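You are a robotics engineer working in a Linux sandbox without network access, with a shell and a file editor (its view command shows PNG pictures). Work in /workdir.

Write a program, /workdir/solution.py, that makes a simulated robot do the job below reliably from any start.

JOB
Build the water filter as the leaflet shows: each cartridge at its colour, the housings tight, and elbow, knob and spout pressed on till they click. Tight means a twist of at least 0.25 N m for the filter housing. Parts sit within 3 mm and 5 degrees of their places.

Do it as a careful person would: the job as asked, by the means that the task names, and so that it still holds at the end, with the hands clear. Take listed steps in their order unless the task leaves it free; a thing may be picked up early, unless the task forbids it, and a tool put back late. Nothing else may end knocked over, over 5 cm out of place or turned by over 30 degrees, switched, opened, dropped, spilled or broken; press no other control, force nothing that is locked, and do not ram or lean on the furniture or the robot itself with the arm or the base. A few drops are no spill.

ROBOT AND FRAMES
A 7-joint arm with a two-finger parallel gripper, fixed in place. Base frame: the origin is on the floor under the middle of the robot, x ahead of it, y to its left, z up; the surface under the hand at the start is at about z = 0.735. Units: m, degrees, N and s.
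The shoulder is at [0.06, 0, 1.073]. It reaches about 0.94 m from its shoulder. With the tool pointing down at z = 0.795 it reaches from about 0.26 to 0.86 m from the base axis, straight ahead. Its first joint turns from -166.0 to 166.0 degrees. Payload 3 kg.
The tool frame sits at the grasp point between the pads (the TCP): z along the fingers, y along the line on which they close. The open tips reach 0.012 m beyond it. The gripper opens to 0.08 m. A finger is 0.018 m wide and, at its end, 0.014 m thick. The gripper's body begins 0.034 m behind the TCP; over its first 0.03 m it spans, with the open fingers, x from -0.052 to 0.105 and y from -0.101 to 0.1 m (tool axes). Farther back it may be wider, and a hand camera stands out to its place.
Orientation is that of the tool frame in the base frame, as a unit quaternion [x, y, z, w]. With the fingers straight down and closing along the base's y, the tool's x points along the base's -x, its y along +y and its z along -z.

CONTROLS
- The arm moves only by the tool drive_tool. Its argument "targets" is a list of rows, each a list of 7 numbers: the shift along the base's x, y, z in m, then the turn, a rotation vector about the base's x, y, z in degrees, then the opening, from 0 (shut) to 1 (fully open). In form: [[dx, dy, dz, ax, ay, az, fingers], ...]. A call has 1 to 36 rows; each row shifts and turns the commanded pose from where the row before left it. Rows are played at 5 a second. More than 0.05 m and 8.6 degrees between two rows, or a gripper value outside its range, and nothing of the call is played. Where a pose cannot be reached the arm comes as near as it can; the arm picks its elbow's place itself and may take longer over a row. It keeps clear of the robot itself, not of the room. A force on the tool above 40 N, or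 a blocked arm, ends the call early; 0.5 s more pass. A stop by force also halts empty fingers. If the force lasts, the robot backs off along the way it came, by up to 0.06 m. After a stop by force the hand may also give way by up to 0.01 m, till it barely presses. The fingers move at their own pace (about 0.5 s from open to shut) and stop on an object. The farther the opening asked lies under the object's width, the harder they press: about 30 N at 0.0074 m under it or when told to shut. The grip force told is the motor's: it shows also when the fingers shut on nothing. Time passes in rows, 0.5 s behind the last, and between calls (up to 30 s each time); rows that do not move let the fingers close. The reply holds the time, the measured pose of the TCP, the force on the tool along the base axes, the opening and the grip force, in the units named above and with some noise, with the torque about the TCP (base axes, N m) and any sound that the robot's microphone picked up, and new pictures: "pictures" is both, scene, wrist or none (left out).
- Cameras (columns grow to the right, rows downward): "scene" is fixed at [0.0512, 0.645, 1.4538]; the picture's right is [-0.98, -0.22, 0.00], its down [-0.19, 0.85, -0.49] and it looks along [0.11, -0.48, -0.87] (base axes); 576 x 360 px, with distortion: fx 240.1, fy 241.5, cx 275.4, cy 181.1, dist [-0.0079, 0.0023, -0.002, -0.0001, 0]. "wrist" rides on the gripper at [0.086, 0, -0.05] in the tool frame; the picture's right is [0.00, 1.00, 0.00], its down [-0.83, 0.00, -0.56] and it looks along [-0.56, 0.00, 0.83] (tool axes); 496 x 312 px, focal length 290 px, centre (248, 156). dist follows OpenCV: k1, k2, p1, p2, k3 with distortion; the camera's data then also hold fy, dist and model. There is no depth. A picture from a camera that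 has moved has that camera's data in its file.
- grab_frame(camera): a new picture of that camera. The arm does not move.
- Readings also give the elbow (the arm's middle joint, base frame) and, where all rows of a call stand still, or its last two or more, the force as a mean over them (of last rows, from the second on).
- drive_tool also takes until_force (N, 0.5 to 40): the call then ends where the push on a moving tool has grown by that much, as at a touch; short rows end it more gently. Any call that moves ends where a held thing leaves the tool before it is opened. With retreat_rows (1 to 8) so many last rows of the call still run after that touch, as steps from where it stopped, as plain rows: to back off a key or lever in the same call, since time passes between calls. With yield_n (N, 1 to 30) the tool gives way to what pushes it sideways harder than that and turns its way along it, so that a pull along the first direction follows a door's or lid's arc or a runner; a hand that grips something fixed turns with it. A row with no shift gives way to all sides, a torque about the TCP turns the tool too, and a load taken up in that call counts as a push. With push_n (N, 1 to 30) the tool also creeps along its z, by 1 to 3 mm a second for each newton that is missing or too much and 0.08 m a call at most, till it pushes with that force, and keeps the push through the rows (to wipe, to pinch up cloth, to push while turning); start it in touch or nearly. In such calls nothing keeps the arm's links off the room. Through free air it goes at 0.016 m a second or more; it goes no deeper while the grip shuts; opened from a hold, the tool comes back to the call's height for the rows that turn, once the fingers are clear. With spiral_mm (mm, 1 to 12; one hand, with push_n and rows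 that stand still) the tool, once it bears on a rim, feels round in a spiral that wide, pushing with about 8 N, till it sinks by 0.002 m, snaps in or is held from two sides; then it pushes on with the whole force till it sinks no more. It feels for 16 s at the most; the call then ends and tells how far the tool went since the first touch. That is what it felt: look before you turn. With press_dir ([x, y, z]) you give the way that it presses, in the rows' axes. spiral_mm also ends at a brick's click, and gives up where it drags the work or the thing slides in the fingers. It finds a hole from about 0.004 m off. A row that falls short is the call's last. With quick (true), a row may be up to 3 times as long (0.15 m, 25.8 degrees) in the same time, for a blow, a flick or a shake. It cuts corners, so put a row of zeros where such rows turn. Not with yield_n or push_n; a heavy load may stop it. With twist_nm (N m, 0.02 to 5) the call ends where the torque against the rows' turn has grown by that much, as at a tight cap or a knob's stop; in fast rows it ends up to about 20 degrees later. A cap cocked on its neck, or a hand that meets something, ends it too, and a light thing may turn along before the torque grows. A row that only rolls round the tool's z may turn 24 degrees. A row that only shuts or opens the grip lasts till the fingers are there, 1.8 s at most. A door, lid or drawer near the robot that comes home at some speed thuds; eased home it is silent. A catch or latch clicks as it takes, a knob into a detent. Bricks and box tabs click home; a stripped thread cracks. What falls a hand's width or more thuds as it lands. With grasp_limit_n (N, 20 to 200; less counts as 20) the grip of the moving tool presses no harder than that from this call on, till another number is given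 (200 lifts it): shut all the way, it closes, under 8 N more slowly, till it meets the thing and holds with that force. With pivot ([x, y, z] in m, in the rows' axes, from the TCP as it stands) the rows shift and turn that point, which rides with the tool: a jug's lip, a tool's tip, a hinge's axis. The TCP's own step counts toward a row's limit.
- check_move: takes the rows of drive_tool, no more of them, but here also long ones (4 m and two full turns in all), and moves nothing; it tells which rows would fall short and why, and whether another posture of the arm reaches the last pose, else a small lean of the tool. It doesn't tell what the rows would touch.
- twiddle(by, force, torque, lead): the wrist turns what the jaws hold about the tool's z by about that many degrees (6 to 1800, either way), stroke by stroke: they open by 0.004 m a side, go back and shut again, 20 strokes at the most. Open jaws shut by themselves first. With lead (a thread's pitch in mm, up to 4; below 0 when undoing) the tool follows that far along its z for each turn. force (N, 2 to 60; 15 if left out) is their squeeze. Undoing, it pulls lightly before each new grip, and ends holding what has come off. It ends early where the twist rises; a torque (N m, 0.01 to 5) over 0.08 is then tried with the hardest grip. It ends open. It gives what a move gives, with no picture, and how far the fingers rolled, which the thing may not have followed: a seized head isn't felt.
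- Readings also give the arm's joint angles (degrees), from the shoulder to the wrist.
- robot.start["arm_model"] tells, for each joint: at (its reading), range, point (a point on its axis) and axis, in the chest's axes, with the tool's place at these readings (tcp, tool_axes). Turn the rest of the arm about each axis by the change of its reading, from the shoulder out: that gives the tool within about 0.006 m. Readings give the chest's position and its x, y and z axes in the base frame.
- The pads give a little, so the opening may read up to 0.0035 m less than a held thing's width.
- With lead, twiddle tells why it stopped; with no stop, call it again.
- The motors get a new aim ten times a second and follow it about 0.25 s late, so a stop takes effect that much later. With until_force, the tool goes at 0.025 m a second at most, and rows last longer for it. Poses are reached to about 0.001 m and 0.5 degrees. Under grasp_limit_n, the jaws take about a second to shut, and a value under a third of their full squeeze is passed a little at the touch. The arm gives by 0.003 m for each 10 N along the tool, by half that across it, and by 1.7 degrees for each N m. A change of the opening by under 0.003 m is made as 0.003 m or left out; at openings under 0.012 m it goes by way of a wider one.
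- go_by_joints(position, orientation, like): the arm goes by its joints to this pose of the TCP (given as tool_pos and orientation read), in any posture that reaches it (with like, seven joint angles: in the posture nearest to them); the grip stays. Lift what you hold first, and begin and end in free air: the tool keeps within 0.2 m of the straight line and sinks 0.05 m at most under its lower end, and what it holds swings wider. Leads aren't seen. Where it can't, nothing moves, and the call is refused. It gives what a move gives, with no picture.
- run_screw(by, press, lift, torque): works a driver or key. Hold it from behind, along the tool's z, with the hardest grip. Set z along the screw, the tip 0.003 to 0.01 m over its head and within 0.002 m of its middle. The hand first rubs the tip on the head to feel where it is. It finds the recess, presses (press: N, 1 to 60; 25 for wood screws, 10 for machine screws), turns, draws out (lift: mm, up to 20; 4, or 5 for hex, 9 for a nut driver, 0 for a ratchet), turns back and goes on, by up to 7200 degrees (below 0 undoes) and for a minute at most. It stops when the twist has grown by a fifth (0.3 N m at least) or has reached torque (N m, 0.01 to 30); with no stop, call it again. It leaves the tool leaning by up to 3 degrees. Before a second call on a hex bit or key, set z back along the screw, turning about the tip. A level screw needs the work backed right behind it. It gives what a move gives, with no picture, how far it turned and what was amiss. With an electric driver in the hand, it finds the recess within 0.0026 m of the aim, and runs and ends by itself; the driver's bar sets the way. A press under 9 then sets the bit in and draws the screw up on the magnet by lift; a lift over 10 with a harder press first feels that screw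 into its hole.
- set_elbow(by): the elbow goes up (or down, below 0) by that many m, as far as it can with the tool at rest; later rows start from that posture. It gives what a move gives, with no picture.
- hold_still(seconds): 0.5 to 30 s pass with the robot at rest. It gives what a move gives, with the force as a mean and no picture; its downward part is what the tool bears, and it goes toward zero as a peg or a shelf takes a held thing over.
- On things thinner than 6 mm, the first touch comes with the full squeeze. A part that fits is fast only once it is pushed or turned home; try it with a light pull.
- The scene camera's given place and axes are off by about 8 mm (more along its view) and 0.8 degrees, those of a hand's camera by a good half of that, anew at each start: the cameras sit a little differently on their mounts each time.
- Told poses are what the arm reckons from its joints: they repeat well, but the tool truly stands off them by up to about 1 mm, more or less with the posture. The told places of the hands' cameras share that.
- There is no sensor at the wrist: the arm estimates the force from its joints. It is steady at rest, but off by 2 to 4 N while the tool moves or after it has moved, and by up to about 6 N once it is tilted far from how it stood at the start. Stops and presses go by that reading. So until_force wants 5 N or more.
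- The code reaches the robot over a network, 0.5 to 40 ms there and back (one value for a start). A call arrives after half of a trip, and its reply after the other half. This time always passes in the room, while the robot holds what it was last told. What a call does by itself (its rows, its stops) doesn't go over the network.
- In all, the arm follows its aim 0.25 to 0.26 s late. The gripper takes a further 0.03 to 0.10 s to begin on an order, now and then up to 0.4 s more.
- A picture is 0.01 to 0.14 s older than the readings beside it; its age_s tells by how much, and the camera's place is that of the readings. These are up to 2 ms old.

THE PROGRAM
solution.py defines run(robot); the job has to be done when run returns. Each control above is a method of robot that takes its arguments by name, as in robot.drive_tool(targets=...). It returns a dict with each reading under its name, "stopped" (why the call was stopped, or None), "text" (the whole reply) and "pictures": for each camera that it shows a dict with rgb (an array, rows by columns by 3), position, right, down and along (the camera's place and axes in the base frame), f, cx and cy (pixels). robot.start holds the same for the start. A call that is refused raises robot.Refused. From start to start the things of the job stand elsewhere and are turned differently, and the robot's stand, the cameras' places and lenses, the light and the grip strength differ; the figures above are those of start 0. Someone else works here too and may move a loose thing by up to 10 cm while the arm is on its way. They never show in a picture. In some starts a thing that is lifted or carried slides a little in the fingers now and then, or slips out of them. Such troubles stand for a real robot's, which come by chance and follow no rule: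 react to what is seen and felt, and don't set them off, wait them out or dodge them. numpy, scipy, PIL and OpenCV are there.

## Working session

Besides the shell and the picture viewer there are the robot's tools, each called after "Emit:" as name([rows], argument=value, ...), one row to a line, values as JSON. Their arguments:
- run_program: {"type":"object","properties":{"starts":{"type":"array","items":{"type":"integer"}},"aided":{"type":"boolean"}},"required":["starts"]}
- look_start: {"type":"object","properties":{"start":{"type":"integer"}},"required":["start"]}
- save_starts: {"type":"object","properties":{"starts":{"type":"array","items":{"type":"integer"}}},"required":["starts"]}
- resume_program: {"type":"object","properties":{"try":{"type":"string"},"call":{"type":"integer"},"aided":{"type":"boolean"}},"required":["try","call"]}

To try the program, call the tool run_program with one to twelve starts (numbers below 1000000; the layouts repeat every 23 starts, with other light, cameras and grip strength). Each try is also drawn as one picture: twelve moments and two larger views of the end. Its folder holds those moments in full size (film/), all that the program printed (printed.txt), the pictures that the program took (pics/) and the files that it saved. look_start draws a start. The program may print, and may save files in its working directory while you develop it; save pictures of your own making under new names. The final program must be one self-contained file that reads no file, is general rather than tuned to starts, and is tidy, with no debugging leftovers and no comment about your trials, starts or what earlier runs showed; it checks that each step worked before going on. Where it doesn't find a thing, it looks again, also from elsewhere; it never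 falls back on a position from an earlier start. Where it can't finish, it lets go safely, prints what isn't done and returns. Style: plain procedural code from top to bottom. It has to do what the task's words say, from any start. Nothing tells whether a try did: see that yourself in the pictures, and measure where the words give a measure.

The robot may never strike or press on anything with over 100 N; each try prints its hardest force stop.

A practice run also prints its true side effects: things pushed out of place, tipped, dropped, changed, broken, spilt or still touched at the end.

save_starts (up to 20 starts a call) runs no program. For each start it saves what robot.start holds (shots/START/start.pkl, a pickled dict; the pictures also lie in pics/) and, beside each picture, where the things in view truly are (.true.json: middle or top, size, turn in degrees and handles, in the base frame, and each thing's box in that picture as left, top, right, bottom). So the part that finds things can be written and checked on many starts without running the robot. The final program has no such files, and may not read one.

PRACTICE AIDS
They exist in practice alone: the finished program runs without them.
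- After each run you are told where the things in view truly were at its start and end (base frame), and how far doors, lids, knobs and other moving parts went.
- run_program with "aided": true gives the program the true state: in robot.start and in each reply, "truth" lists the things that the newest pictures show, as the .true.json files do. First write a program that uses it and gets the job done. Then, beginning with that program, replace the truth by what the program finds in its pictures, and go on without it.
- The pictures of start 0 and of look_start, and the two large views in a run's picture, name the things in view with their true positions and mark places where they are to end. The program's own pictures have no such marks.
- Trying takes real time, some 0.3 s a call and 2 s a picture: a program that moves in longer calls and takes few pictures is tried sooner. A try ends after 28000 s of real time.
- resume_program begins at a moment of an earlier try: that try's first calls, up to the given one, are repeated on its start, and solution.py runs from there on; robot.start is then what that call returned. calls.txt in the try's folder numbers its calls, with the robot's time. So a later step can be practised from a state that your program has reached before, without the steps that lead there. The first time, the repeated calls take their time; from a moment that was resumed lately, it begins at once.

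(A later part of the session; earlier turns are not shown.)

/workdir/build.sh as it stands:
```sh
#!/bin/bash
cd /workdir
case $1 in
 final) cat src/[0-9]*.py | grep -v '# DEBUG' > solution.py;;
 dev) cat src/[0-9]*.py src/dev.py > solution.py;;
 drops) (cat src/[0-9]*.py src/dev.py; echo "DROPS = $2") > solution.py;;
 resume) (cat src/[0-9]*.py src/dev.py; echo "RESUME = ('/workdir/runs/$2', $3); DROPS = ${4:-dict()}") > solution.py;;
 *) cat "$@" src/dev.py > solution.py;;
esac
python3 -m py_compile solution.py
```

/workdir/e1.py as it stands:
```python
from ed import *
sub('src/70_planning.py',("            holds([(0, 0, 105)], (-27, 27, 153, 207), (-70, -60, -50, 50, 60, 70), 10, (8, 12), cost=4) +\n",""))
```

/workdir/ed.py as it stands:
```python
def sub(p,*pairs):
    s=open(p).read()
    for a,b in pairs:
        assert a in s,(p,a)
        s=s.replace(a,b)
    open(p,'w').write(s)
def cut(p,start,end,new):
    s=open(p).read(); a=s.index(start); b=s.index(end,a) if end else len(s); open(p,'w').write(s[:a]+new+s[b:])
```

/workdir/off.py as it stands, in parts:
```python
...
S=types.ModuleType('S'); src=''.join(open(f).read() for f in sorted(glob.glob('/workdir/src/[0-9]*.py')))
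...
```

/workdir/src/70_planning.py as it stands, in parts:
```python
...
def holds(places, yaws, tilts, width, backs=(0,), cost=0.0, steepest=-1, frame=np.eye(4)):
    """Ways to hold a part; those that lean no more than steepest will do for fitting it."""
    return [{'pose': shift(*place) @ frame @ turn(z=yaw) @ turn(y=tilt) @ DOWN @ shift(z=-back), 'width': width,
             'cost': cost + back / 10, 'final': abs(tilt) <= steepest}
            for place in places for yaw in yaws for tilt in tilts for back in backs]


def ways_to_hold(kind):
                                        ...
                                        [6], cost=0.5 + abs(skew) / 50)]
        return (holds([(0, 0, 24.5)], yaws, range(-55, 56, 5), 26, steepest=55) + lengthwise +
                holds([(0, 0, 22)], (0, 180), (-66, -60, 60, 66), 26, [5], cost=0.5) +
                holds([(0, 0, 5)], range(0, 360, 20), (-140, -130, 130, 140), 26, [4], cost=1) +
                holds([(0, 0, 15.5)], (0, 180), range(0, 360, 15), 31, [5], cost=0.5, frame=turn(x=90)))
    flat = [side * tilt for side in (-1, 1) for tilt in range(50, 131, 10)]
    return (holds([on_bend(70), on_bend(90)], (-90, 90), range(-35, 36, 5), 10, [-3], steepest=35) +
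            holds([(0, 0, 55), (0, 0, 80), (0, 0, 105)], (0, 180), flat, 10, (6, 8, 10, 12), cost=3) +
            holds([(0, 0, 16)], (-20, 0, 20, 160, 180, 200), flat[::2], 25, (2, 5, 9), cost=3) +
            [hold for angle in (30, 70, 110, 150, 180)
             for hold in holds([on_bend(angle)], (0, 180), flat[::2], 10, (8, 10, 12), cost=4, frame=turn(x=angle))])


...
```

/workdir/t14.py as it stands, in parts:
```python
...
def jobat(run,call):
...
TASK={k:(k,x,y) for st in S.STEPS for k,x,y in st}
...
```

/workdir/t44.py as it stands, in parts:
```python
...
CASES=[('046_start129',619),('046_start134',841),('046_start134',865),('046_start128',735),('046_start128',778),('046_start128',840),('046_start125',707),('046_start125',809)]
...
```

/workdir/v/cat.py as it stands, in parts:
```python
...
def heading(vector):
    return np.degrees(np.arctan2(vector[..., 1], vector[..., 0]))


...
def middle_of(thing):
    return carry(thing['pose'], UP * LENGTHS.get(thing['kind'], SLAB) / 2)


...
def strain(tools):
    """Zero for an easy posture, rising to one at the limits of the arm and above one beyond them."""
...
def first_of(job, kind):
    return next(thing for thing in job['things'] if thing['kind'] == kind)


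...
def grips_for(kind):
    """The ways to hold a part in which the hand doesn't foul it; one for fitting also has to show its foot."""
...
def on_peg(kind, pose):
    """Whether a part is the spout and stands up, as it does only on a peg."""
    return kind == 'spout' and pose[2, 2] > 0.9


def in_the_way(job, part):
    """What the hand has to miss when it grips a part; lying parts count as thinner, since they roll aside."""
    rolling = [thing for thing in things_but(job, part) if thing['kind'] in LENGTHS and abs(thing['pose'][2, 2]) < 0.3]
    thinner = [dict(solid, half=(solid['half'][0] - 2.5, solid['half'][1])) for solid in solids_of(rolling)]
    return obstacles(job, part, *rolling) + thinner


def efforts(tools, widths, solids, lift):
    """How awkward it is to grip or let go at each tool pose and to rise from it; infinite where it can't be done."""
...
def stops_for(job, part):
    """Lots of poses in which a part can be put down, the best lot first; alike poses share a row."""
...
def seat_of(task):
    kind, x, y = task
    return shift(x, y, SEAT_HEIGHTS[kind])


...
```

```bash
cd /workdir && cat src/85_fitting.py; cat t14.py
```

```text
# ---------------------------------------------------------------------------- fitting parts to the base

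SEAT_HEIGHTS = {'seal': SLAB, 'housing': 40.0, 'elbow': SLAB, 'knob': SLAB, 'spout': SLAB,
                **dict.fromkeys(CARTRIDGES, BOSS_TOP)}
# Heights of a part's foot over its seat: where it is checked on the way down, where it has entered, where it is let go.
WAYS_DOWN = {'seal': ((23,), 13.5, 12), 'housing': ((124, 22), 16, 7.5), 'elbow': ((23,), 9.5, 0),
             'knob': ((20,), 7, 0), 'spout': ((34,), 10, 0), **dict.fromkeys(CARTRIDGES, ((34,), 11, 0))}
SNAPPING = ('elbow', 'knob', 'spout')
FEELERS = [(0, 0), (1.4, 0), (-1.4, 0), (0, 1.4), (0, -1.4), (2.8, 0), (-2.8, 0), (1.5, 1.8), (-1.5, -1.8), (1.5, -1.8),
           (-1.5, 1.8), (4.2, 0), (-4.2, 0)]
THREAD_PITCH, THREAD_ANGLE, TIGHT = 3.0, 1080.0, 0.4


def base_seen(job, views):
    """The base's pose as pictures show it; None if they don't show it about where it was thought to be."""
    seen, others = dict(job['base']), dict(job, things=things_but(job, job['base']))
    edges = fit(others, views, [seen], [1, 1, 0.2, 0.01, 0.01, 0.3], (5, 3, 2, 1.5))[0]
    print('   base_seen', round(edges, 2), *step_between(job['base']['pose'], seen['pose']))  # DEBUG
    return seen['pose'] if edges > 0.35 and separation(seen['pose'], job['base']['pose']) < 4 else None


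def base_in_place(job, views):
    """Checks, if it shows past the held part, that the base hasn't been moved; finds it again if it has."""
    views = [past_held(job, view) for view in views]
    if in_view(job, views, job['base']) and base_seen(job, views) is None:
        print('!! base not seen', job['held']['kind'], SPY.n)  # DEBUG
        locate(job, job['base'])
        return False
    return True


def centre_on_stub(job, view, goal):
    """A pose on the base, shifted to where a close picture shows the stub that it is meant for."""
    pieces = [dict(piece, edges='sides foot top') for piece in SHAPES['base'][1:]
              if np.linalg.norm((job['base']['pose'] @ piece['pose'] - goal)[:2, 3]) < 10]
    stub = dict(job['base'], shape=pieces[:1])
    edges = fit(dict(job, things=[]), [view], [stub], [1, 1, 0.01, 0.01, 0.01, 0.01], (5, 3, 2, 1.5))[0]
    print('   stub', round(edges, 2), step_between(job['base']['pose'], stub['pose'])[0])  # DEBUG
    return stub['pose'] @ inverse(job['base']['pose']) @ goal if edges > 0.45 else goal


def line_up(job, seat, wary):
    """Brings the held part to just over its seat, checking the grip and the base; gives the pose to aim at, or None."""
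    part, kind = job['held'], job['held']['kind']
    heights, _, release = WAYS_DOWN[kind]
    goals = alike_poses(kind, job['base']['pose'] @ seat)[:len(SPINS)]
    costs = efforts(tool_for(job, goals, release), job['width'], obstacles(job), heights[0] - release)
    goal = goals[np.argmin(costs + threaded(job) * separation(goals, part['pose']) / 60)]
    if threaded(job):
        move_straight(job, tool_for(job, goal, heights[0]), pace=3)
    elif not reachable(job, tool_for(job, goal, release)) or not travel(job, tool_for(job, goal, heights[0] + PEEK)):
        print('!! line_up: not got there', kind, SPY.n)  # DEBUG
        return None
    for height in heights:
        views = sink_and_look(job, goal, height)
        if lost_hold(job):
            return None
        measure_grip(job, views)
        if wary and height == heights[0] and not base_in_place(job, views):
            return None
        if kind in SNAPPING:
            goal = centre_on_stub(job, past_held(job, views[-1]), goal)
        if not reachable(job, tool_for(job, goal, release)):
            print('!! line_up: not reachable after measuring', kind, SPY.n)  # DEBUG
            return None
        above = (part['pose'] - goal)[2, 3] - height
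        if above > 5:
            print('!! line_up: stuck', kind, SPY.n)  # DEBUG
            return None
        if above < -4:
            rise(job, -above)
        move_straight(job, tool_for(job, goal, height), pace=5)
    return goal


def over_rim(job, goal):
    """Lowers a seal a little way over its boss, and looks that it has stayed level, as it does if it clears the rim."""
    stopped_at = lower(job, goal, 13.5)
    measure_grip(job, [take_picture(job)])
    return stopped_at < 15.5 and angle_between(job['held']['pose'][:3, 2], goal[:3, 2]) < 4


def feel_in(job, goal):
    """Lowers the held part onto its stub, feeling round if it lands on the rim; gives the pose it took, or None."""
    part, kind = job['held'], job['held']['kind']
    heights, entered, release = WAYS_DOWN[kind]
    across, stubby = turn(z=heading(job['aim'][:3, 1]) - 90), kind in ('knob', 'elbow')
    for number, offset in enumerate(FEELERS[::5 if stubby else 1]):
        trial = shift(*carry(across, (*offset, 0))) @ goal
        if number:
            rise(job, max(heights[-1] - 2 - (part['pose'] - goal)[2, 3], 4))
            if kind == 'spout' and number % 3 == 2:
                measure_grip(job, [take_picture(job)])
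            move_straight(job, tool_for(job, trial, (part['pose'] - goal)[2, 3]))
        if kind != 'seal' or over_rim(job, trial):
            if lower(job, trial, release - 25) >= entered and stubby and not lost_hold(job):
                pause(job, 3, push_n=9, spiral_mm=4, press_dir=[0, 0, -1])
                job['aim'], trial = tool_pose(job), shift(*(part['pose'] - trial)[:2, 3]) @ trial
                print('!! spiral', kind, SPY.n, (part['pose'] - goal)[:3, 3])  # DEBUG
            if (part['pose'] - goal)[2, 3] < entered and not lost_hold(job):
                return trial
        if lost_hold(job):
            break
    return None


def put_down(job, goal):
    """Sets the held part down at a free place and lets go of it; tells whether that worked."""
    kind = job['held']['kind']
    height = 20 if kind == 'seal' else 35
    if not travel(job, tool_for(job, goal, height + PEEK)):
        return False
    views = sink_and_look(job, goal, height)
    if (kind != 'seal' or job['width'] == WALL) and not lost_hold(job):
        measure_grip(job, views)
    if lost_hold(job) or goal[2, 3] > BOARD + SLAB and not base_in_place(job, views):
        return False
    if not reachable(job, tool_for(job, goal)):
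        return False
    touched = move_straight(job, tool_for(job, goal, height), pace=4, until_force=TOUCH)
    if on_peg(kind, goal):
        landed = not touched and feel_in(job, goal) is not None
    else:
        if not touched and lower(job, goal, 8, pace=5) < 10:
            lower(job, goal, -30)
        landed = bool(job['reply']['stopped']) and not lost_hold(job)
    if landed:
        let_go(job)
    return landed


def put_aside(job):
    """Frees the hand: sets the held part down at a free place, or else right below where it is."""
    part = job['held']
    for stops in [] if threaded(job) else stops_for(job, part):
        goals = stops.reshape(-1, 4, 4)
        costs = efforts(goals @ inverse(job['grip']), job['width'], obstacles(job), 35)
        if lost_hold(job) or np.isfinite(costs.min()) and put_down(job, goals[np.argmin(costs)]):
            break
    if job['held'] and not lost_hold(job):
        move_straight(job, shift(z=TABLE - heights_of(part)[0] - 5) @ job['aim'], pace=3, until_force=TOUCH)
    if job['held']:
        let_go(job)


def press_home(job, goal):
    """Presses the held part down till it clicks."""
    for force in (22, 30, 36):
        if 'snap' not in job['sounds'] and not lost_hold(job):
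            lower(job, goal, -16, force, pace=1.0)
    job['held']['fast'] = 'snap' in job['sounds']
    return job['held']['fast']


def insert(job, seat):
    """Puts the held part on its seat, and presses it on if it has to click; tells whether that worked."""
    for attempt in range(3):
        job['sounds'] = ''
        goal = line_up(job, seat, attempt == 0)
        goal = goal if goal is None else feel_in(job, goal)
        if goal is not None and (job['held']['kind'] not in SNAPPING or press_home(job, goal)):
            return True
        print('!! insert failed', job['held']['kind'], SPY.n)  # DEBUG
        if lost_hold(job) or rise(job, 4 if threaded(job) else 25, until_force=15):
            break
    return False


def plan_stroke(job, housing, axis):
    """The grip and the angles, from first to last, of the longest stroke with which a housing can be turned."""
    angles, tilts = np.arange(0, -720, -5), np.arange(-24, 25, 4)
    grips = shift(z=103) @ turn(y=tilts) @ DOWN
    costs = efforts((axis @ turn(z=angles[:72]))[:, None] @ grips, 56, obstacles(job, housing), 10)
    strokes = []
    for grip, tilt, column in zip(grips, tilts, np.tile(costs, (2, 1)).T):
        for first in range(72):
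            count = min(np.argmax(np.r_[column[first:], np.inf] > 2.6), 29)
            rolls = posture(axis @ turn(z=angles[first:first + max(count, 1)]) @ grip)['roll']
            if count > 4 and np.abs(np.diff(rolls)).max() < 30:
                strokes.append((5 * count - 2 * abs(tilt) - 20 * column[first:first + count].mean(), grip,
                                angles[first], angles[first + count - 1]))
    return max(strokes, key=lambda stroke: stroke[0])[1:] if strokes else None


def screw(job, angle, pace):
    """Turns the hand clockwise down the thread till the twist rises; tells how far it turned."""
    before, count = job['aim'], int(np.ceil(angle / pace))
    drive(job, [(-UP * angle / count * THREAD_PITCH / 360, -UP * angle / count)] * count, twist_nm=TIGHT)
    return -step_between(before, job['aim'])[1][2]


def screw_tight(job, housing, seat):
    """Screws a housing down stroke by stroke, till two grips in a row meet the twist; tells whether it got tight."""
    axis = job['base']['pose'] @ seat
    stroke = plan_stroke(job, housing, axis)
    if stroke is None:
        return False
    grip, first, last = stroke
    print('   stroke', first, last, grip[:3, 2])  # DEBUG
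    start, turned, stops = axis @ turn(z=first) @ grip, 0.0, 0
    set_opening(job, 64)
    if not travel(job, shift(z=55) @ start):
        return False
    blocked = move_straight(job, shift(z=THREAD_ANGLE * THREAD_PITCH / 360) @ start, pace=5, until_force=TOUCH)
    while not blocked and stops < 2 and turned < THREAD_ANGLE + 720 and abs(shut(job) - 52) < 4:
        quick = 0 if stops else np.clip(THREAD_ANGLE - 25 - turned, 0, first - last)
        done = screw(job, quick, 7) if quick else 0
        if not (quick and job['reply']['stopped']) and quick < first - last:
            done += screw(job, first - last - quick, 1.5 if turned < THREAD_ANGLE + 60 else 2.5)
        turned += done
        met = 'torque' in (job['reply']['stopped'] or '')
        stops = met * (1 + stops * (done < 15))
        print('   turned', round(turned), job['reply']['torque'], job['reply']['contact_force'], (job['reply']['stopped'] or '')[:60])  # DEBUG
        set_opening(job, 64)
        trust_readings(job, 0.2)
        if stops < 2:
            blocked = move_straight(job, shift(z=max(THREAD_ANGLE - turned, 0) * THREAD_PITCH / 360) @ start)
    set_opening(job, 64)
    rise(job, 50)
    housing['fast'] = stops == 2
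    return housing['fast']


def sits_on(part, place, highest=3.0):
    """Whether a part stands at a place, square and turned the right way, and no higher over it than highest."""
    pose = min(alike_poses(part['kind'], part['pose']), key=lambda pose: np.abs(pose - place).sum())
    x, y, z = carry(inverse(place), pose[:3, 3])
    askew = [angle_between(pose[:3, axis], place[:3, axis]) for axis in ((0, 2) if part['kind'] in KEYED else (2,))]
    return np.hypot(x, y) < 2.8 and -6 < z < highest and max(askew) < 4.5


def inspect(job, part, seat):
    """Looks whether a part sits well on its seat, and leaves it with the pose in which it is seen."""
    kind, base = part['kind'], job['base']
    part['pose'] = base['pose'] @ seat
    target = carry(part['pose'], UP * min(LENGTHS[kind] / 2, 60))
    views = observe(job, part, 300 if LENGTHS[kind] > 50 else 220, 2, target)
    seen = base_seen(job, views)
    seen = base['pose'] if seen is None else seen
    base['pose'] = shift(*0.4 * (seen - base['pose'])[:2, 3]) @ base['pose']
    place, starts = seen @ seat, list(shift(z=[0, 6, 12]))
    if kind == 'seal':
        starts += list(shift(z=11) @ SPINS[::6] @ turn(y=20))
    options, others = [dict(part, pose=place @ start) for start in starts], dict(job, things=things_but(job, part))
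    scores = np.array([fit(others, views, [option], [0.7, 0.7, 3, 1.5, 1.5, 4], (6, 4, 3, 2, 1.5), [place])[0]
                       for option in options])
    best = np.argmax(scores - 0.04 * (np.arange(len(scores)) > 0))
    part['pose'] = options[best]['pose']
    print('   inspect', scores, round(rate(job, views, part), 2), *step_between(place, part['pose']))  # DEBUG
    return scores[best] > 0.5 and rate(job, views, part) > (0.25 if kind == 'seal' else 0.03) and sits_on(part, place)


def join_base(job, part, seat):
    """From now on a fitted part counts as a piece of the base."""
    firm = part['kind'] in ('housing', 'knob', 'elbow')
    pieces = [dict(piece, pose=seat @ piece['pose'], edges=piece['edges'] * firm) for piece in part['shape']]
    job['base']['shape'] = job['base']['shape'] + pieces
    job['things'] = things_but(job, part)

from off import *
import sys
def jobat(run,call):
    run='/workdir/runs/'+run
    job=pickle.load(open(f'{run}/job{call}.pkl','rb'))
    for t in job['things']:
        old=t['shape']; t.setdefault('doubts',[]); t['shape']=S.SHAPES[t['kind']]+[dict({'rounding':0},**p) for p in old[len(S.SHAPES[t['kind']]):]]
    L=[]
    with open(job.get('source',run)+'/log.pkl','rb') as f:
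        for _ in range(12): L.append(pickle.load(f))
    job['survey']=[S.read_picture(dict(l,gripper_width=l['width'])) for l in L]
    return job
def tell(plan):
    if not plan: return 'NONE'
    g=S.inverse(plan['pose'])@plan['tool']
    return 'ROUGH '*plan['rough']+f"w{plan['width']:.0f} cost {plan['cost']:.1f} rel {S.angle_between(g[:3,2],-S.UP):.0f} at {g[:3,3].round()} pick tilt {S.angle_between(plan['tool'][:3,2],-S.UP):.0f} "+('direct' if plan['direct'] else f"stop {plan['goal'][:3,3].round()} lean {S.angle_between(plan['goal'][:3,2],S.UP):.0f}")
TASK={k:(k,x,y) for st in S.STEPS for k,x,y in st}
if __name__=='__main__':
    job=jobat('034_start20',1050); part=S.first_of(job,'knob')
    for t in job['things']: print(t['kind'],S.middle_of(t).round(),t['pose'][2,2].round(2))
    print(S.heading(job['base']['pose'][:3,0]))
    solids=S.in_the_way(job,part); g=S.grips_for('knob'); seat=job['base']['pose']@S.seat_of(TASK['knob'])
    pick=S.efforts(S.alike_poses('knob',part['pose'])[:,None]@g['pose'],g['width'],solids,40)
    place=S.efforts(S.alike_poses('knob',seat)[:,None]@g['pose'][g['final']],g['width'][g['final']],solids,20)
    print(pick.min(0)[g['final']]); print(place.min(0))
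    tools=(S.alike_poses('knob',seat)[:,None]@g['pose'][g['final']]).reshape(-1,4,4)
    print('strain ok',(S.strain(tools)<.95).sum(),len(tools))
    for th in job['things']:
        if th is not part:
            c=np.min([S.clearance(S.raised(tools,d),S.obstacles(dict(job,things=[th])),S.BODY_POINTS) for d in (0,35,75)],0)
            print(th['kind'],((c>3.5)&(S.strain(tools)<.95)).sum())
```

```bash
cd /workdir && cat > t45.py <<'EOF'
from t14 import *
from t44 import CASES
def why(run,call):
    job=jobat(run,call); job['base']=S.first_of(job,'base'); part=S.first_of(job,'spout'); part['misses']=[]
    g=S.grips_for('spout'); solids=S.in_the_way(job,part)
    pick=S.efforts(part['pose']@g['pose'],g['width'],solids,40)
    seat=job['base']['pose']@S.seat_of(TASK['spout'])
    place=S.efforts(seat@g['pose'],g['width'],solids,34)
    st=S.first_of(job,'stand')
    print(run,call,'spout',S.middle_of(part).round(),'stand',st['pose'][:3,3].round(),'seat',seat[:3,3].round(),'yaw',round(S.heading(seat[:3,0])))
    print('  pick',np.isfinite(pick).sum(),'seat final',np.isfinite(place[g['final']]).sum(),'seat side',np.isfinite(place[~g['final']]).sum(),'both',np.isfinite(place+pick).sum())
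    for stops in S.stops_for(job,part):
        tools=stops[:,:,None]@g['pose']
        table=S.efforts(tools,g['width'],solids,40)
        low=~g['final']&(g['pose'][:,2,3]<=120)
        print('   stop',stops[0,0,:3,3].round(),'peg' if S.on_peg('spout',stops[0,0]) else 'lying',len(stops),'low grips',np.isfinite(table[...,low]).any((0,1)).sum(),'high',np.isfinite(table[...,~g['final']&~low]).any((0,1)).sum(),'final',np.isfinite(table[...,g['final']]).any((0,1)).sum(),
          'with pick low',np.isfinite(table+pick)[...,low].any((0,1)).sum(),'high',np.isfinite(table+pick)[...,~low].any((0,1)).sum(), 'strain ok low',(S.strain(tools.reshape(-1,4,4)).reshape(table.shape)[...,low]<.95).any((0,1)).sum())
for c in CASES: why(*c)
EOF
python t45.py
```

```text
046_start129 619 spout [853. 135. 758.] stand [952. 156. 747.] seat [855. 246. 781.] yaw -45
  pick 78 seat final 13 seat side 0 both 0
   stop [952. 156. 760.] peg 48 low grips 98 high 19 final 10 with pick low 31 high 2 strain ok low 100
   stop [855. 246. 784.] peg 34 low grips 94 high 9 final 42 with pick low 62 high 3 strain ok low 210
   stop [497.  24. 751.] lying 24 low grips 382 high 50 final 0 with pick low 62 high 16 strain ok low 512
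   stop [383. 136. 751.] lying 24 low grips 382 high 50 final 0 with pick low 62 high 16 strain ok low 512
   stop [611. -88. 751.] lying 24 low grips 382 high 50 final 0 with pick low 62 high 16 strain ok low 512
046_start134 841 spout [816. 271. 789.] stand [946. 240. 747.] seat [849. 331. 782.] yaw -45
  pick 14 seat final 11 seat side 0 both 0
   stop [946. 240. 760.] peg 48 low grips 50 high 17 final 6 with pick low 0 high 2 strain ok low 50
   stop [849. 331. 785.] peg 34 low grips 89 high 7 final 32 with pick low 0 high 0 strain ok low 189
   stop [492. 107. 751.] lying 24 low grips 382 high 50 final 0 with pick low 0 high 6 strain ok low 512
   stop [378. 220. 751.] lying 24 low grips 382 high 50 final 0 with pick low 0 high 6 strain ok low 512
   stop [227. 409. 751.] lying 24 low grips 382 high 50 final 0 with pick low 0 high 6 strain ok low 512
046_start134 865 spout [815. 251. 758.] stand [946. 240. 747.] seat [849. 331. 782.] yaw -45
  pick 8 seat final 11 seat side 0 both 0
   stop [946. 240. 760.] peg 48 low grips 44 high 17 final 6 with pick low 0 high 1 strain ok low 44
   stop [849. 331. 785.] peg 34 low grips 89 high 7 final 32 with pick low 0 high 0 strain ok low 189
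   stop [492. 107. 751.] lying 24 low grips 382 high 50 final 0 with pick low 0 high 8 strain ok low 512
   stop [378. 220. 751.] lying 24 low grips 382 high 50 final 0 with pick low 0 high 8 strain ok low 512
   stop [227. 409. 751.] lying 24 low grips 382 high 50 final 0 with pick low 0 high 8 strain ok low 512
046_start128 735 spout [772. 287. 813.] stand [912. 276. 747.] seat [815. 365. 783.] yaw -45
  pick 1 seat final 13 seat side 0 both 0
   stop [912. 276. 760.] peg 48 low grips 132 high 19 final 14 with pick low 0 high 0 strain ok low 148
   stop [815. 365. 786.] peg 34 low grips 97 high 10 final 40 with pick low 0 high 0 strain ok low 195
   stop [483. 114. 751.] lying 24 low grips 382 high 50 final 0 with pick low 0 high 0 strain ok low 512
   stop [370. 227. 751.] lying 24 low grips 382 high 50 final 0 with pick low 0 high 0 strain ok low 512
   stop [193. 446. 751.] lying 24 low grips 382 high 50 final 0 with pick low 0 high 0 strain ok low 512
046_start128 778 spout [595. 161. 745.] stand [918. 275. 747.] seat [815. 365. 783.] yaw -45
  pick 170 seat final 13 seat side 0 both 0
   stop [918. 275. 760.] peg 48 low grips 110 high 19 final 12 with pick low 36 high 1 strain ok low 116
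   stop [815. 365. 786.] peg 34 low grips 97 high 10 final 40 with pick low 74 high 4 strain ok low 194
   stop [483. 114. 751.] lying 24 low grips 382 high 50 final 0 with pick low 151 high 19 strain ok low 512
   stop [370. 227. 751.] lying 24 low grips 382 high 50 final 0 with pick low 151 high 19 strain ok low 512
   stop [193. 446. 751.] lying 24 low grips 382 high 50 final 0 with pick low 151 high 19 strain ok low 512
046_start128 840 spout [558. 183. 746.] stand [915. 277. 747.] seat [815. 365. 783.] yaw -45
  pick 168 seat final 13 seat side 0 both 0
   stop [915. 277. 760.] peg 48 low grips 118 high 18 final 14 with pick low 39 high 2 strain ok low 126
   stop [815. 365. 786.] peg 34 low grips 97 high 10 final 40 with pick low 75 high 6 strain ok low 194
   stop [476. 163. 751.] lying 24 low grips 382 high 50 final 0 with pick low 146 high 22 strain ok low 512
   stop [334. 304. 751.] lying 24 low grips 382 high 50 final 0 with pick low 146 high 22 strain ok low 512
   stop [193. 446. 751.] lying 24 low grips 382 high 50 final 0 with pick low 146 high 22 strain ok low 512
046_start125 707 spout [687. 373. 798.] stand [808. 310. 747.] seat [704. 392. 782.] yaw -44
  pick 0 seat final 34 seat side 6 both 0
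   stop [808. 310. 760.] peg 48 low grips 178 high 26 final 56 with pick low 0 high 0 strain ok low 276
   stop [704. 392. 785.] peg 34 low grips 171 high 30 final 60 with pick low 0 high 0 strain ok low 301
   stop [492.  37. 751.] lying 24 low grips 382 high 50 final 0 with pick low 0 high 0 strain ok low 512
   stop [ 58. 508. 751.] lying 24 low grips 382 high 50 final 0 with pick low 0 high 0 strain ok low 512
   stop [392. 220. 751.] lying 24 low grips 382 high 50 final 0 with pick low 0 high 0 strain ok low 512
046_start125 809 spout [698. 372. 795.] stand [807. 309. 747.] seat [705. 400. 782.] yaw -42
  pick 0 seat final 32 seat side 3 both 0
   stop [807. 309. 760.] peg 48 low grips 178 high 26 final 56 with pick low 0 high 0 strain ok low 290
   stop [705. 400. 785.] peg 34 low grips 151 high 26 final 60 with pick low 0 high 0 strain ok low 287
   stop [492.  37. 751.] lying 24 low grips 382 high 50 final 0 with pick low 0 high 0 strain ok low 512
   stop [ 58. 508. 751.] lying 24 low grips 382 high 50 final 0 with pick low 0 high 0 strain ok low 512
   stop [392. 220. 751.] lying 24 low grips 382 high 50 final 0 with pick low 0 high 0 strain ok low 512
```

```bash
cd /workdir && cp -r src src_bak12 && cat > e3.py <<'EOF'
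from ed import sub
sub('src/70_planning.py',
("""            holds([(0, 0, 16)], (-20, 0, 20, 160, 180, 200), flat[::2], 25, (2, 5, 9), cost=3) +
""","""            holds([(0, 0, 80)], (-45, 45, 90, 135, 225), flat, 10, [2], cost=3) +
            holds([(0, 0, 16)], (-20, 0, 20, 160, 180, 200), flat[::2], 25, (2, 5, 9), cost=3) +
"""))
EOF
PYTHONPATH=. python e3.py && ./build.sh dev && cat off.py && python t44.py 2>&1 | grep -v '^    '
```

```text
from rl import readlog
import glob,pickle,os,types,numpy as np,cv2,time
np.set_printoptions(precision=2,suppress=True,linewidth=200)
S=types.ModuleType('S'); src=''.join(open(f).read() for f in sorted(glob.glob('/workdir/src/[0-9]*.py')))
open('/workdir/v/cat.py','w').write(src); exec(compile(src,'/workdir/v/cat.py','exec'),S.__dict__)
SURV=sorted(glob.glob('/workdir/runs/01[56]_*'),key=lambda r:int(r.split('start')[1]))
def load(run):
    L=readlog(run+'/log.pkl')
    V=[]
    for l in L:
        v=S.read_picture(dict(l,gripper_width=l['width'])); v['log']=l; V.append(v)
    return V
def truths(V):
    T={}
    for v in V:
        for t in v['log']['truth']: T[(t['name'],tuple(t['centre']) if 'housing' in t['name'] else 0)]=t
    return list(T.values())
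def job_of(run,V):
    f=run+'/mount.npy'; job={}
    if os.path.exists(f): job['mount']=np.load(f)
    else: S.calibrate(job,V[:12])
    return job

KIND={'filter base':'base','housing seal':'seal','sediment cartridge':'sediment','carbon cartridge':'carbon','mineral cartridge':'mineral','filter housing':'housing','spout':'spout','tap knob':'knob','inlet elbow':'elbow','seal rest':'rest','walnut pastry board':'board','spout stand':'stand'}
MID={'base':(0,0,36),'seal':(0,0,3),'sediment':(0,0,49),'carbon':(0,0,49),'mineral':(0,0,49),'housing':(0,0,61),'spout':(0,-31,85.5),'knob':(0,0,9.5),'elbow':(-5.5,0,16),'rest':(0,0,6),'board':(0,0,-6),'stand':(0,0,15)}
def true_thing(t):
    k=KIND[t['name']]; R=S.turn(z=t['yaw'])@(S.turn(y=t['tilt']) if k!='spout' else S.turn(x=t['tilt']))
    return S.new_thing(k,S.shift(*np.array(t['centre'])*1000)@R@S.shift(*-np.array(MID[k])))
def true_things(V): return [true_thing(t) for t in truths(V) if t['name'] in KIND]
def centre(th): return S.carry(th['pose'],MID[th['kind']])
def overlay(job,v,things,zoom=2,crop=None):
    im=cv2.resize((v['rgb'][:,:,::-1]*255).astype(np.uint8),None,fx=zoom,fy=zoom,interpolation=cv2.INTER_CUBIC); cam=S.camera_of(job,v)
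    for th in things:
        P,_=S.visible_outline(th,S.solids_of([o for o in job['things'] if o is not th and o['kind']!='board']),v,cam)
        for q in (S.project(v,cam,P)+.5)*zoom-.5: cv2.circle(im,tuple(np.round(q*8).astype(int)),7,(0,255,0),-1,cv2.LINE_AA,3)
    if crop:
        c=S.project(v,cam,centre(things[0]))*zoom; im=cv2.getRectSubPix(im,(crop,crop),tuple(c))
    return cv2.rotate(im,cv2.ROTATE_180)
from mont import mont
046_start129 619 [853. 135. 758.] axis [-0.38 -0.92 -0.06] low (np.float64(746.2046500816446), np.float64(775.0194987188014)) n 717 oriented 305 reach 125 fingers 177 body 171 all 78
  plan NONE | fetch NONE 9.2
046_start134 841 [816. 271. 789.] axis [-0.93  0.34  0.17] low (np.float64(746.9916875999184), np.float64(802.2129381838967)) n 717 oriented 57 reach 26 fingers 38 body 42 all 14
  plan NONE | fetch NONE 9.0
046_start134 865 [815. 251. 758.] axis [-0.97 -0.23 -0.06] low (np.float64(745.3632197880282), np.float64(775.1467996732338)) n 717 oriented 305 reach 110 fingers 49 body 78 all 8
  plan NONE | fetch NONE 8.9
046_start128 735 [772. 287. 813.] axis [-0.66 -0.71  0.24] low (np.float64(746.9915583910707), np.float64(830.2252269578381)) n 717 oriented 59 reach 6 fingers 59 body 35 all 5
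  plan w10 cost 36.4 rel 60 at [ 0.  2. 81.] pick tilt 16 stop [815. 365. 786.] lean 0 | fetch ROUGH w28 cost 3.7 rel 61 at [ 4.  0. 85.] pick tilt 15 stop [508. 170. 781.] lean 76 10.1
046_start128 778 [595. 161. 745.] axis [ 0.91 -0.41 -0.06] low (np.float64(733.949396841798), np.float64(762.7633218182979)) n 717 oriented 305 reach 242 fingers 208 body 265 all 170
  plan NONE | fetch NONE 9.4
046_start128 840 [558. 183. 746.] axis [ 0.95 -0.31 -0.06] low (np.float64(734.2548990055882), np.float64(763.0664797032657)) n 717 oriented 305 reach 231 fingers 216 body 267 all 168
  plan NONE | fetch NONE 9.7
046_start125 707 [687. 373. 798.] axis [-0.89  0.29  0.35] low (np.float64(739.436000727587), np.float64(821.146331359686)) n 717 oriented 82 reach 38 fingers 0 body 10 all 0
  plan NONE | fetch ROUGH w62 cost 8.0 rel 84 at [ 7.  5. 84.] pick tilt 15 stop [652.  12. 765.] lean 70 1.3
046_start125 809 [698. 372. 795.] axis [-0.85  0.34  0.41] low (np.float64(746.5488861965861), np.float64(821.6557618099832)) n 717 oriented 91 reach 50 fingers 0 body 7 all 0
  plan NONE | fetch NONE 1.2
```

```bash
cd /workdir && cat > t46.py <<'EOF'
from t14 import *
def why(run,call):
    job=jobat(run,call); job['base']=S.first_of(job,'base'); part=S.first_of(job,'spout'); part['misses']=[]
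    g=S.grips_for('spout'); solids=S.in_the_way(job,part)
    pick=S.efforts(part['pose']@g['pose'],g['width'],solids,40)
    seat=job['base']['pose']@S.seat_of(TASK['spout'])
    place=S.efforts(seat@g['pose'],g['width'],solids,34); place[~g['final']]=np.inf
    yaw=np.round(S.heading(g['pose'][:,:3,2])); low=~g['final']&(g['pose'][:,2,3]<=120)
    print(run,call,'seat yaw',S.heading(seat[:3,0]))
    for stops in S.stops_for(job,part)[:2]:
        table=S.efforts(stops[:,:,None]@g['pose'],g['width'],solids,40)[:,0]
        print(' peg',stops[0,0,:3,3].round())
        for s,row in zip(stops[:,0],table):
            ok=np.isfinite(row)
            print('   ',round(S.heading(s[:3,0])),'low',dict(zip(*[a.tolist() for a in np.unique(yaw[ok&low],return_counts=True)])),'pickable',(ok&low&np.isfinite(pick)).sum(),'final',(ok&g['final']).sum(),'seatable',(ok&np.isfinite(place)).sum())
why('046_start129',619)
EOF
python t46.py
```

```text
046_start129 619 seat yaw -44.945273934904876
 peg [952. 156. 760.]
    47 low {-45.0: 1, -0.0: 22} pickable 16 final 0 seatable 0
    54 low {-45.0: 2} pickable 0 final 0 seatable 0
    62 low {} pickable 0 final 0 seatable 0
    69 low {} pickable 0 final 0 seatable 0
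    77 low {} pickable 0 final 0 seatable 0
    84 low {-90.0: 1} pickable 0 final 0 seatable 0
    92 low {-90.0: 1} pickable 0 final 0 seatable 0
    99 low {-90.0: 1} pickable 0 final 0 seatable 0
    107 low {} pickable 0 final 0 seatable 0
    114 low {} pickable 0 final 0 seatable 0
    122 low {} pickable 0 final 0 seatable 0
    129 low {-135.0: 1} pickable 0 final 0 seatable 0
    137 low {-135.0: 1} pickable 0 final 0 seatable 0
    144 low {-135.0: 2} pickable 0 final 0 seatable 0
    152 low {180.0: 6} pickable 0 final 0 seatable 0
    159 low {180.0: 19} pickable 0 final 0 seatable 0
    167 low {180.0: 25} pickable 0 final 0 seatable 0
    174 low {180.0: 23} pickable 0 final 0 seatable 0
    -178 low {180.0: 27} pickable 0 final 0 seatable 0
    -171 low {180.0: 16} pickable 0 final 0 seatable 0
    -163 low {180.0: 19} pickable 0 final 0 seatable 0
    -156 low {180.0: 13} pickable 0 final 0 seatable 0
    -148 low {180.0: 23} pickable 0 final 0 seatable 0
    -141 low {180.0: 43} pickable 0 final 0 seatable 0
    -133 low {180.0: 22} pickable 0 final 0 seatable 0
    -126 low {} pickable 0 final 0 seatable 0
    -118 low {} pickable 0 final 2 seatable 1
    -111 low {} pickable 0 final 6 seatable 3
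    -103 low {} pickable 0 final 8 seatable 4
    -96 low {} pickable 0 final 10 seatable 5
    -88 low {} pickable 0 final 10 seatable 5
    -81 low {} pickable 0 final 10 seatable 5
    -73 low {} pickable 0 final 10 seatable 5
    -66 low {} pickable 0 final 5 seatable 5
    -58 low {} pickable 0 final 5 seatable 5
    -51 low {} pickable 0 final 3 seatable 3
    -43 low {} pickable 0 final 1 seatable 1
    -36 low {} pickable 0 final 0 seatable 0
    -28 low {0.0: 6} pickable 4 final 0 seatable 0
    -21 low {-0.0: 19} pickable 7 final 0 seatable 0
    -13 low {-0.0: 25} pickable 10 final 0 seatable 0
    -6 low {-0.0: 23} pickable 9 final 0 seatable 0
    2 low {-0.0: 27} pickable 13 final 0 seatable 0
    9 low {-0.0: 16} pickable 10 final 0 seatable 0
    17 low {-0.0: 19} pickable 9 final 0 seatable 0
    24 low {0.0: 13} pickable 9 final 0 seatable 0
    32 low {0.0: 23} pickable 15 final 0 seatable 0
    39 low {-45.0: 1, -0.0: 43} pickable 29 final 0 seatable 0
 peg [855. 246. 784.]
    -45 low {} pickable 0 final 13 seatable 13
    -37 low {} pickable 0 final 13 seatable 13
    -30 low {} pickable 0 final 14 seatable 13
    -22 low {} pickable 0 final 15 seatable 11
    -15 low {} pickable 0 final 16 seatable 10
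    -7 low {} pickable 0 final 14 seatable 7
    0 low {} pickable 0 final 0 seatable 0
    8 low {} pickable 0 final 0 seatable 0
    15 low {} pickable 0 final 0 seatable 0
    23 low {} pickable 0 final 0 seatable 0
    30 low {} pickable 0 final 0 seatable 0
    38 low {} pickable 0 final 0 seatable 0
    45 low {} pickable 0 final 4 seatable 0
    53 low {0.0: 6, 20.0: 1} pickable 4 final 8 seatable 0
    60 low {-0.0: 28, 20.0: 1} pickable 16 final 10 seatable 0
    68 low {-0.0: 67} pickable 47 final 12 seatable 0
    75 low {-0.0: 85} pickable 61 final 14 seatable 0
    83 low {-0.0: 92} pickable 62 final 14 seatable 0
    90 low {0.0: 4} pickable 2 final 14 seatable 0
    98 low {-20.0: 1} pickable 0 final 14 seatable 0
    105 low {-20.0: 1} pickable 0 final 14 seatable 0
    113 low {-45.0: 3} pickable 0 final 14 seatable 0
    120 low {-45.0: 6} pickable 0 final 10 seatable 0
    128 low {-45.0: 7} pickable 0 final 7 seatable 0
    135 low {} pickable 0 final 7 seatable 0
    143 low {} pickable 0 final 7 seatable 0
    150 low {} pickable 0 final 5 seatable 0
    158 low {-90.0: 2} pickable 0 final 5 seatable 0
    165 low {-90.0: 4} pickable 0 final 6 seatable 0
    173 low {-90.0: 5} pickable 0 final 2 seatable 0
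    -180 low {} pickable 0 final 0 seatable 0
    -172 low {} pickable 0 final 0 seatable 0
    -60 low {} pickable 0 final 22 seatable 13
    -52 low {} pickable 0 final 14 seatable 13
```

```bash
cd /workdir && cat > e3.py <<'EOF'
from ed import sub
sub('src/70_planning.py',
("""holds([(0, 0, 80)], (-45, 45, 90, 135, 225), flat, 10, [2], cost=3)""","""holds([(0, 0, 55), (0, 0, 68)], (-40, -20, 20, 40, 140, 160, 200, 220), flat, 10, [6], cost=3)"""))
EOF
PYTHONPATH=. python e3.py && ./build.sh dev && python t46.py | head -52; python t44.py 2>&1 | grep -v '^    '
```

```text
046_start129 619 seat yaw -44.945273934904876
 peg [952. 156. 760.]
    47 low {-0.0: 22} pickable 16 final 0 seatable 0
    54 low {-40.0: 1} pickable 0 final 0 seatable 0
    62 low {} pickable 0 final 0 seatable 0
    69 low {} pickable 0 final 0 seatable 0
    77 low {} pickable 0 final 0 seatable 0
    84 low {} pickable 0 final 0 seatable 0
    92 low {} pickable 0 final 0 seatable 0
    99 low {} pickable 0 final 0 seatable 0
    107 low {} pickable 0 final 0 seatable 0
    114 low {} pickable 0 final 0 seatable 0
    122 low {} pickable 0 final 0 seatable 0
    129 low {-140.0: 1} pickable 0 final 0 seatable 0
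    137 low {-140.0: 1} pickable 0 final 0 seatable 0
    144 low {-140.0: 1} pickable 0 final 0 seatable 0
    152 low {-160.0: 1, 180.0: 6} pickable 0 final 0 seatable 0
    159 low {-160.0: 1, 180.0: 19} pickable 0 final 0 seatable 0
    167 low {180.0: 25} pickable 0 final 0 seatable 0
    174 low {-160.0: 1, 180.0: 23} pickable 0 final 0 seatable 0
    -178 low {180.0: 27} pickable 0 final 0 seatable 0
    -171 low {180.0: 16} pickable 0 final 0 seatable 0
    -163 low {180.0: 19} pickable 0 final 0 seatable 0
    -156 low {180.0: 13} pickable 0 final 0 seatable 0
    -148 low {180.0: 23} pickable 0 final 0 seatable 0
    -141 low {180.0: 43} pickable 0 final 0 seatable 0
    -133 low {180.0: 22} pickable 0 final 0 seatable 0
    -126 low {} pickable 0 final 0 seatable 0
    -118 low {} pickable 0 final 2 seatable 1
    -111 low {} pickable 0 final 6 seatable 3
    -103 low {} pickable 0 final 8 seatable 4
    -96 low {} pickable 0 final 10 seatable 5
    -88 low {} pickable 0 final 10 seatable 5
    -81 low {} pickable 0 final 10 seatable 5
    -73 low {} pickable 0 final 10 seatable 5
    -66 low {} pickable 0 final 5 seatable 5
    -58 low {} pickable 0 final 5 seatable 5
    -51 low {} pickable 0 final 3 seatable 3
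    -43 low {} pickable 0 final 1 seatable 1
    -36 low {} pickable 0 final 0 seatable 0
    -28 low {0.0: 6} pickable 4 final 0 seatable 0
    -21 low {-0.0: 19} pickable 7 final 0 seatable 0
    -13 low {-0.0: 25} pickable 10 final 0 seatable 0
    -6 low {-0.0: 23} pickable 9 final 0 seatable 0
    2 low {-0.0: 27} pickable 13 final 0 seatable 0
    9 low {-20.0: 1, -0.0: 16} pickable 10 final 0 seatable 0
    17 low {-20.0: 1, 0.0: 19} pickable 9 final 0 seatable 0
    24 low {-20.0: 1, 0.0: 13} pickable 9 final 0 seatable 0
    32 low {-40.0: 1, 0.0: 23} pickable 15 final 0 seatable 0
    39 low {-40.0: 1, -0.0: 43} pickable 29 final 0 seatable 0
 peg [855. 246. 784.]
    -45 low {} pickable 0 final 13 seatable 13
046_start129 619 [853. 135. 758.] axis [-0.38 -0.92 -0.06] low (np.float64(746.2046500816446), np.float64(775.0194987188014)) n 902 oriented 365 reach 137 fingers 177 body 181 all 78
  plan NONE | fetch NONE 9.5
046_start134 841 [816. 271. 789.] axis [-0.93  0.34  0.17] low (np.float64(746.9916875999184), np.float64(802.2129381838967)) n 902 oriented 107 reach 41 fingers 60 body 82 all 20
  plan NONE | fetch NONE 9.5
046_start134 865 [815. 251. 758.] axis [-0.97 -0.23 -0.06] low (np.float64(745.3632197880282), np.float64(775.1467996732338)) n 902 oriented 365 reach 128 fingers 49 body 88 all 8
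  plan NONE | fetch NONE 9.3
046_start128 735 [772. 287. 813.] axis [-0.66 -0.71  0.24] low (np.float64(746.9915583910707), np.float64(830.2252269578381)) n 902 oriented 52 reach 2 fingers 52 body 31 all 1
  plan NONE | fetch ROUGH w28 cost 3.7 rel 61 at [ 4.  0. 85.] pick tilt 15 stop [508. 170. 781.] lean 76 10.8
046_start128 778 [595. 161. 745.] axis [ 0.91 -0.41 -0.06] low (np.float64(733.949396841798), np.float64(762.7633218182979)) n 902 oriented 365 reach 283 fingers 208 body 289 all 170
  plan NONE | fetch NONE 10.0
046_start128 840 [558. 183. 746.] axis [ 0.95 -0.31 -0.06] low (np.float64(734.2548990055882), np.float64(763.0664797032657)) n 902 oriented 365 reach 272 fingers 216 body 299 all 168
  plan NONE | fetch NONE 10.0
046_start125 707 [687. 373. 798.] axis [-0.89  0.29  0.35] low (np.float64(739.436000727587), np.float64(821.146331359686)) n 902 oriented 61 reach 21 fingers 0 body 1 all 0
  plan NONE | fetch ROUGH w62 cost 8.0 rel 84 at [ 7.  5. 84.] pick tilt 15 stop [652.  12. 765.] lean 70 1.3
046_start125 809 [698. 372. 795.] axis [-0.85  0.34  0.41] low (np.float64(746.5488861965861), np.float64(821.6557618099832)) n 902 oriented 102 reach 59 fingers 8 body 19 all 2
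  plan NONE | fetch NONE 10.9
```

```bash
cd /workdir && cat > e3.py <<'EOF'
from ed import sub
sub('src/70_planning.py',
("""holds([(0, 0, 55), (0, 0, 68)], (-40, -20, 20, 40, 140, 160, 200, 220), flat, 10, [6], cost=3)""","""holds([(0, 0, 45), (0, 0, 55), (0, 0, 68)], (20, 40, 60, 75, 140, 160, 200, 220,240,255,-20,-40,-60,-75,120,105), flat, 10, [6], cost=3)"""))
EOF
PYTHONPATH=. python e3.py && ./build.sh dev && python t46.py | cut -c1-170 | grep -v 'low {} pickable 0 final 0'
```

```text
046_start129 619 seat yaw -44.945273934904876
 peg [952. 156. 760.]
    47 low {-0.0: 22} pickable 16 final 0 seatable 0
    54 low {-60.0: 1, -40.0: 1} pickable 0 final 0 seatable 0
    62 low {-60.0: 1} pickable 0 final 0 seatable 0
    69 low {-75.0: 1, -60.0: 2} pickable 0 final 0 seatable 0
    77 low {-75.0: 1} pickable 0 final 0 seatable 0
    84 low {-75.0: 2} pickable 0 final 0 seatable 0
    99 low {-105.0: 1} pickable 0 final 0 seatable 0
    107 low {-105.0: 1} pickable 0 final 0 seatable 0
    114 low {-120.0: 1, -105.0: 2} pickable 0 final 0 seatable 0
    122 low {-120.0: 1} pickable 0 final 0 seatable 0
    129 low {-140.0: 1, -120.0: 2} pickable 0 final 0 seatable 0
    137 low {-140.0: 1} pickable 0 final 0 seatable 0
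    144 low {-140.0: 1} pickable 0 final 0 seatable 0
    152 low {-160.0: 1, 180.0: 6} pickable 0 final 0 seatable 0
    159 low {-160.0: 1, 180.0: 19} pickable 0 final 0 seatable 0
    167 low {180.0: 25} pickable 0 final 0 seatable 0
    174 low {-160.0: 1, 180.0: 23} pickable 0 final 0 seatable 0
    -178 low {180.0: 27} pickable 0 final 0 seatable 0
    -171 low {180.0: 16} pickable 0 final 0 seatable 0
    -163 low {180.0: 19} pickable 0 final 0 seatable 0
    -156 low {180.0: 13} pickable 0 final 0 seatable 0
    -148 low {180.0: 23} pickable 0 final 0 seatable 0
    -141 low {180.0: 43} pickable 0 final 0 seatable 0
    -133 low {180.0: 22} pickable 0 final 0 seatable 0
    -118 low {} pickable 0 final 2 seatable 1
    -111 low {} pickable 0 final 6 seatable 3
    -103 low {} pickable 0 final 8 seatable 4
    -96 low {} pickable 0 final 10 seatable 5
    -88 low {} pickable 0 final 10 seatable 5
    -81 low {} pickable 0 final 10 seatable 5
    -73 low {} pickable 0 final 10 seatable 5
    -66 low {} pickable 0 final 5 seatable 5
    -58 low {} pickable 0 final 5 seatable 5
    -51 low {} pickable 0 final 3 seatable 3
    -43 low {} pickable 0 final 1 seatable 1
    -28 low {0.0: 6} pickable 4 final 0 seatable 0
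    -21 low {-0.0: 19} pickable 7 final 0 seatable 0
    -13 low {-0.0: 25} pickable 10 final 0 seatable 0
    -6 low {-0.0: 23} pickable 9 final 0 seatable 0
    2 low {-0.0: 27} pickable 13 final 0 seatable 0
    9 low {-20.0: 1, -0.0: 16} pickable 10 final 0 seatable 0
    17 low {-20.0: 1, 0.0: 19} pickable 9 final 0 seatable 0
    24 low {-20.0: 1, 0.0: 13} pickable 9 final 0 seatable 0
    32 low {-40.0: 1, 0.0: 23} pickable 15 final 0 seatable 0
    39 low {-40.0: 1, -0.0: 43} pickable 29 final 0 seatable 0
 peg [855. 246. 784.]
    -45 low {120.0: 5} pickable 0 final 13 seatable 13
    -37 low {120.0: 5} pickable 0 final 13 seatable 13
    -30 low {} pickable 0 final 14 seatable 13
    -22 low {} pickable 0 final 15 seatable 11
    -15 low {} pickable 0 final 16 seatable 10
    -7 low {} pickable 0 final 14 seatable 7
    8 low {60.0: 3} pickable 0 final 0 seatable 0
    15 low {60.0: 5} pickable 0 final 0 seatable 0
    23 low {60.0: 5} pickable 0 final 0 seatable 0
    30 low {40.0: 3} pickable 0 final 0 seatable 0
    38 low {40.0: 5} pickable 0 final 0 seatable 0
    45 low {20.0: 5, 40.0: 2} pickable 0 final 4 seatable 0
    53 low {0.0: 6, 20.0: 9} pickable 4 final 8 seatable 0
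    60 low {-0.0: 28, 20.0: 11} pickable 16 final 10 seatable 0
    68 low {-0.0: 67} pickable 47 final 12 seatable 0
    75 low {-0.0: 85} pickable 61 final 14 seatable 0
    83 low {-0.0: 92} pickable 62 final 14 seatable 0
    90 low {-20.0: 11, -0.0: 4} pickable 2 final 14 seatable 0
    98 low {-20.0: 15} pickable 0 final 14 seatable 0
    105 low {-40.0: 5, -20.0: 12} pickable 0 final 14 seatable 0
    113 low {-40.0: 11} pickable 0 final 14 seatable 0
    120 low {-40.0: 14} pickable 0 final 10 seatable 0
    128 low {-60.0: 6, -40.0: 3} pickable 0 final 7 seatable 0
    135 low {-60.0: 12} pickable 0 final 7 seatable 0
    143 low {-75.0: 6, -60.0: 14} pickable 0 final 7 seatable 0
    150 low {-75.0: 13} pickable 0 final 5 seatable 0
    158 low {-75.0: 15} pickable 0 final 5 seatable 0
    165 low {} pickable 0 final 6 seatable 0
    173 low {-105.0: 6} pickable 0 final 2 seatable 0
    -180 low {-105.0: 13} pickable 0 final 0 seatable 0
    -172 low {-120.0: 6, -105.0: 15} pickable 0 final 0 seatable 0
    -60 low {140.0: 5} pickable 0 final 22 seatable 13
    -52 low {120.0: 3} pickable 0 final 14 seatable 13
```

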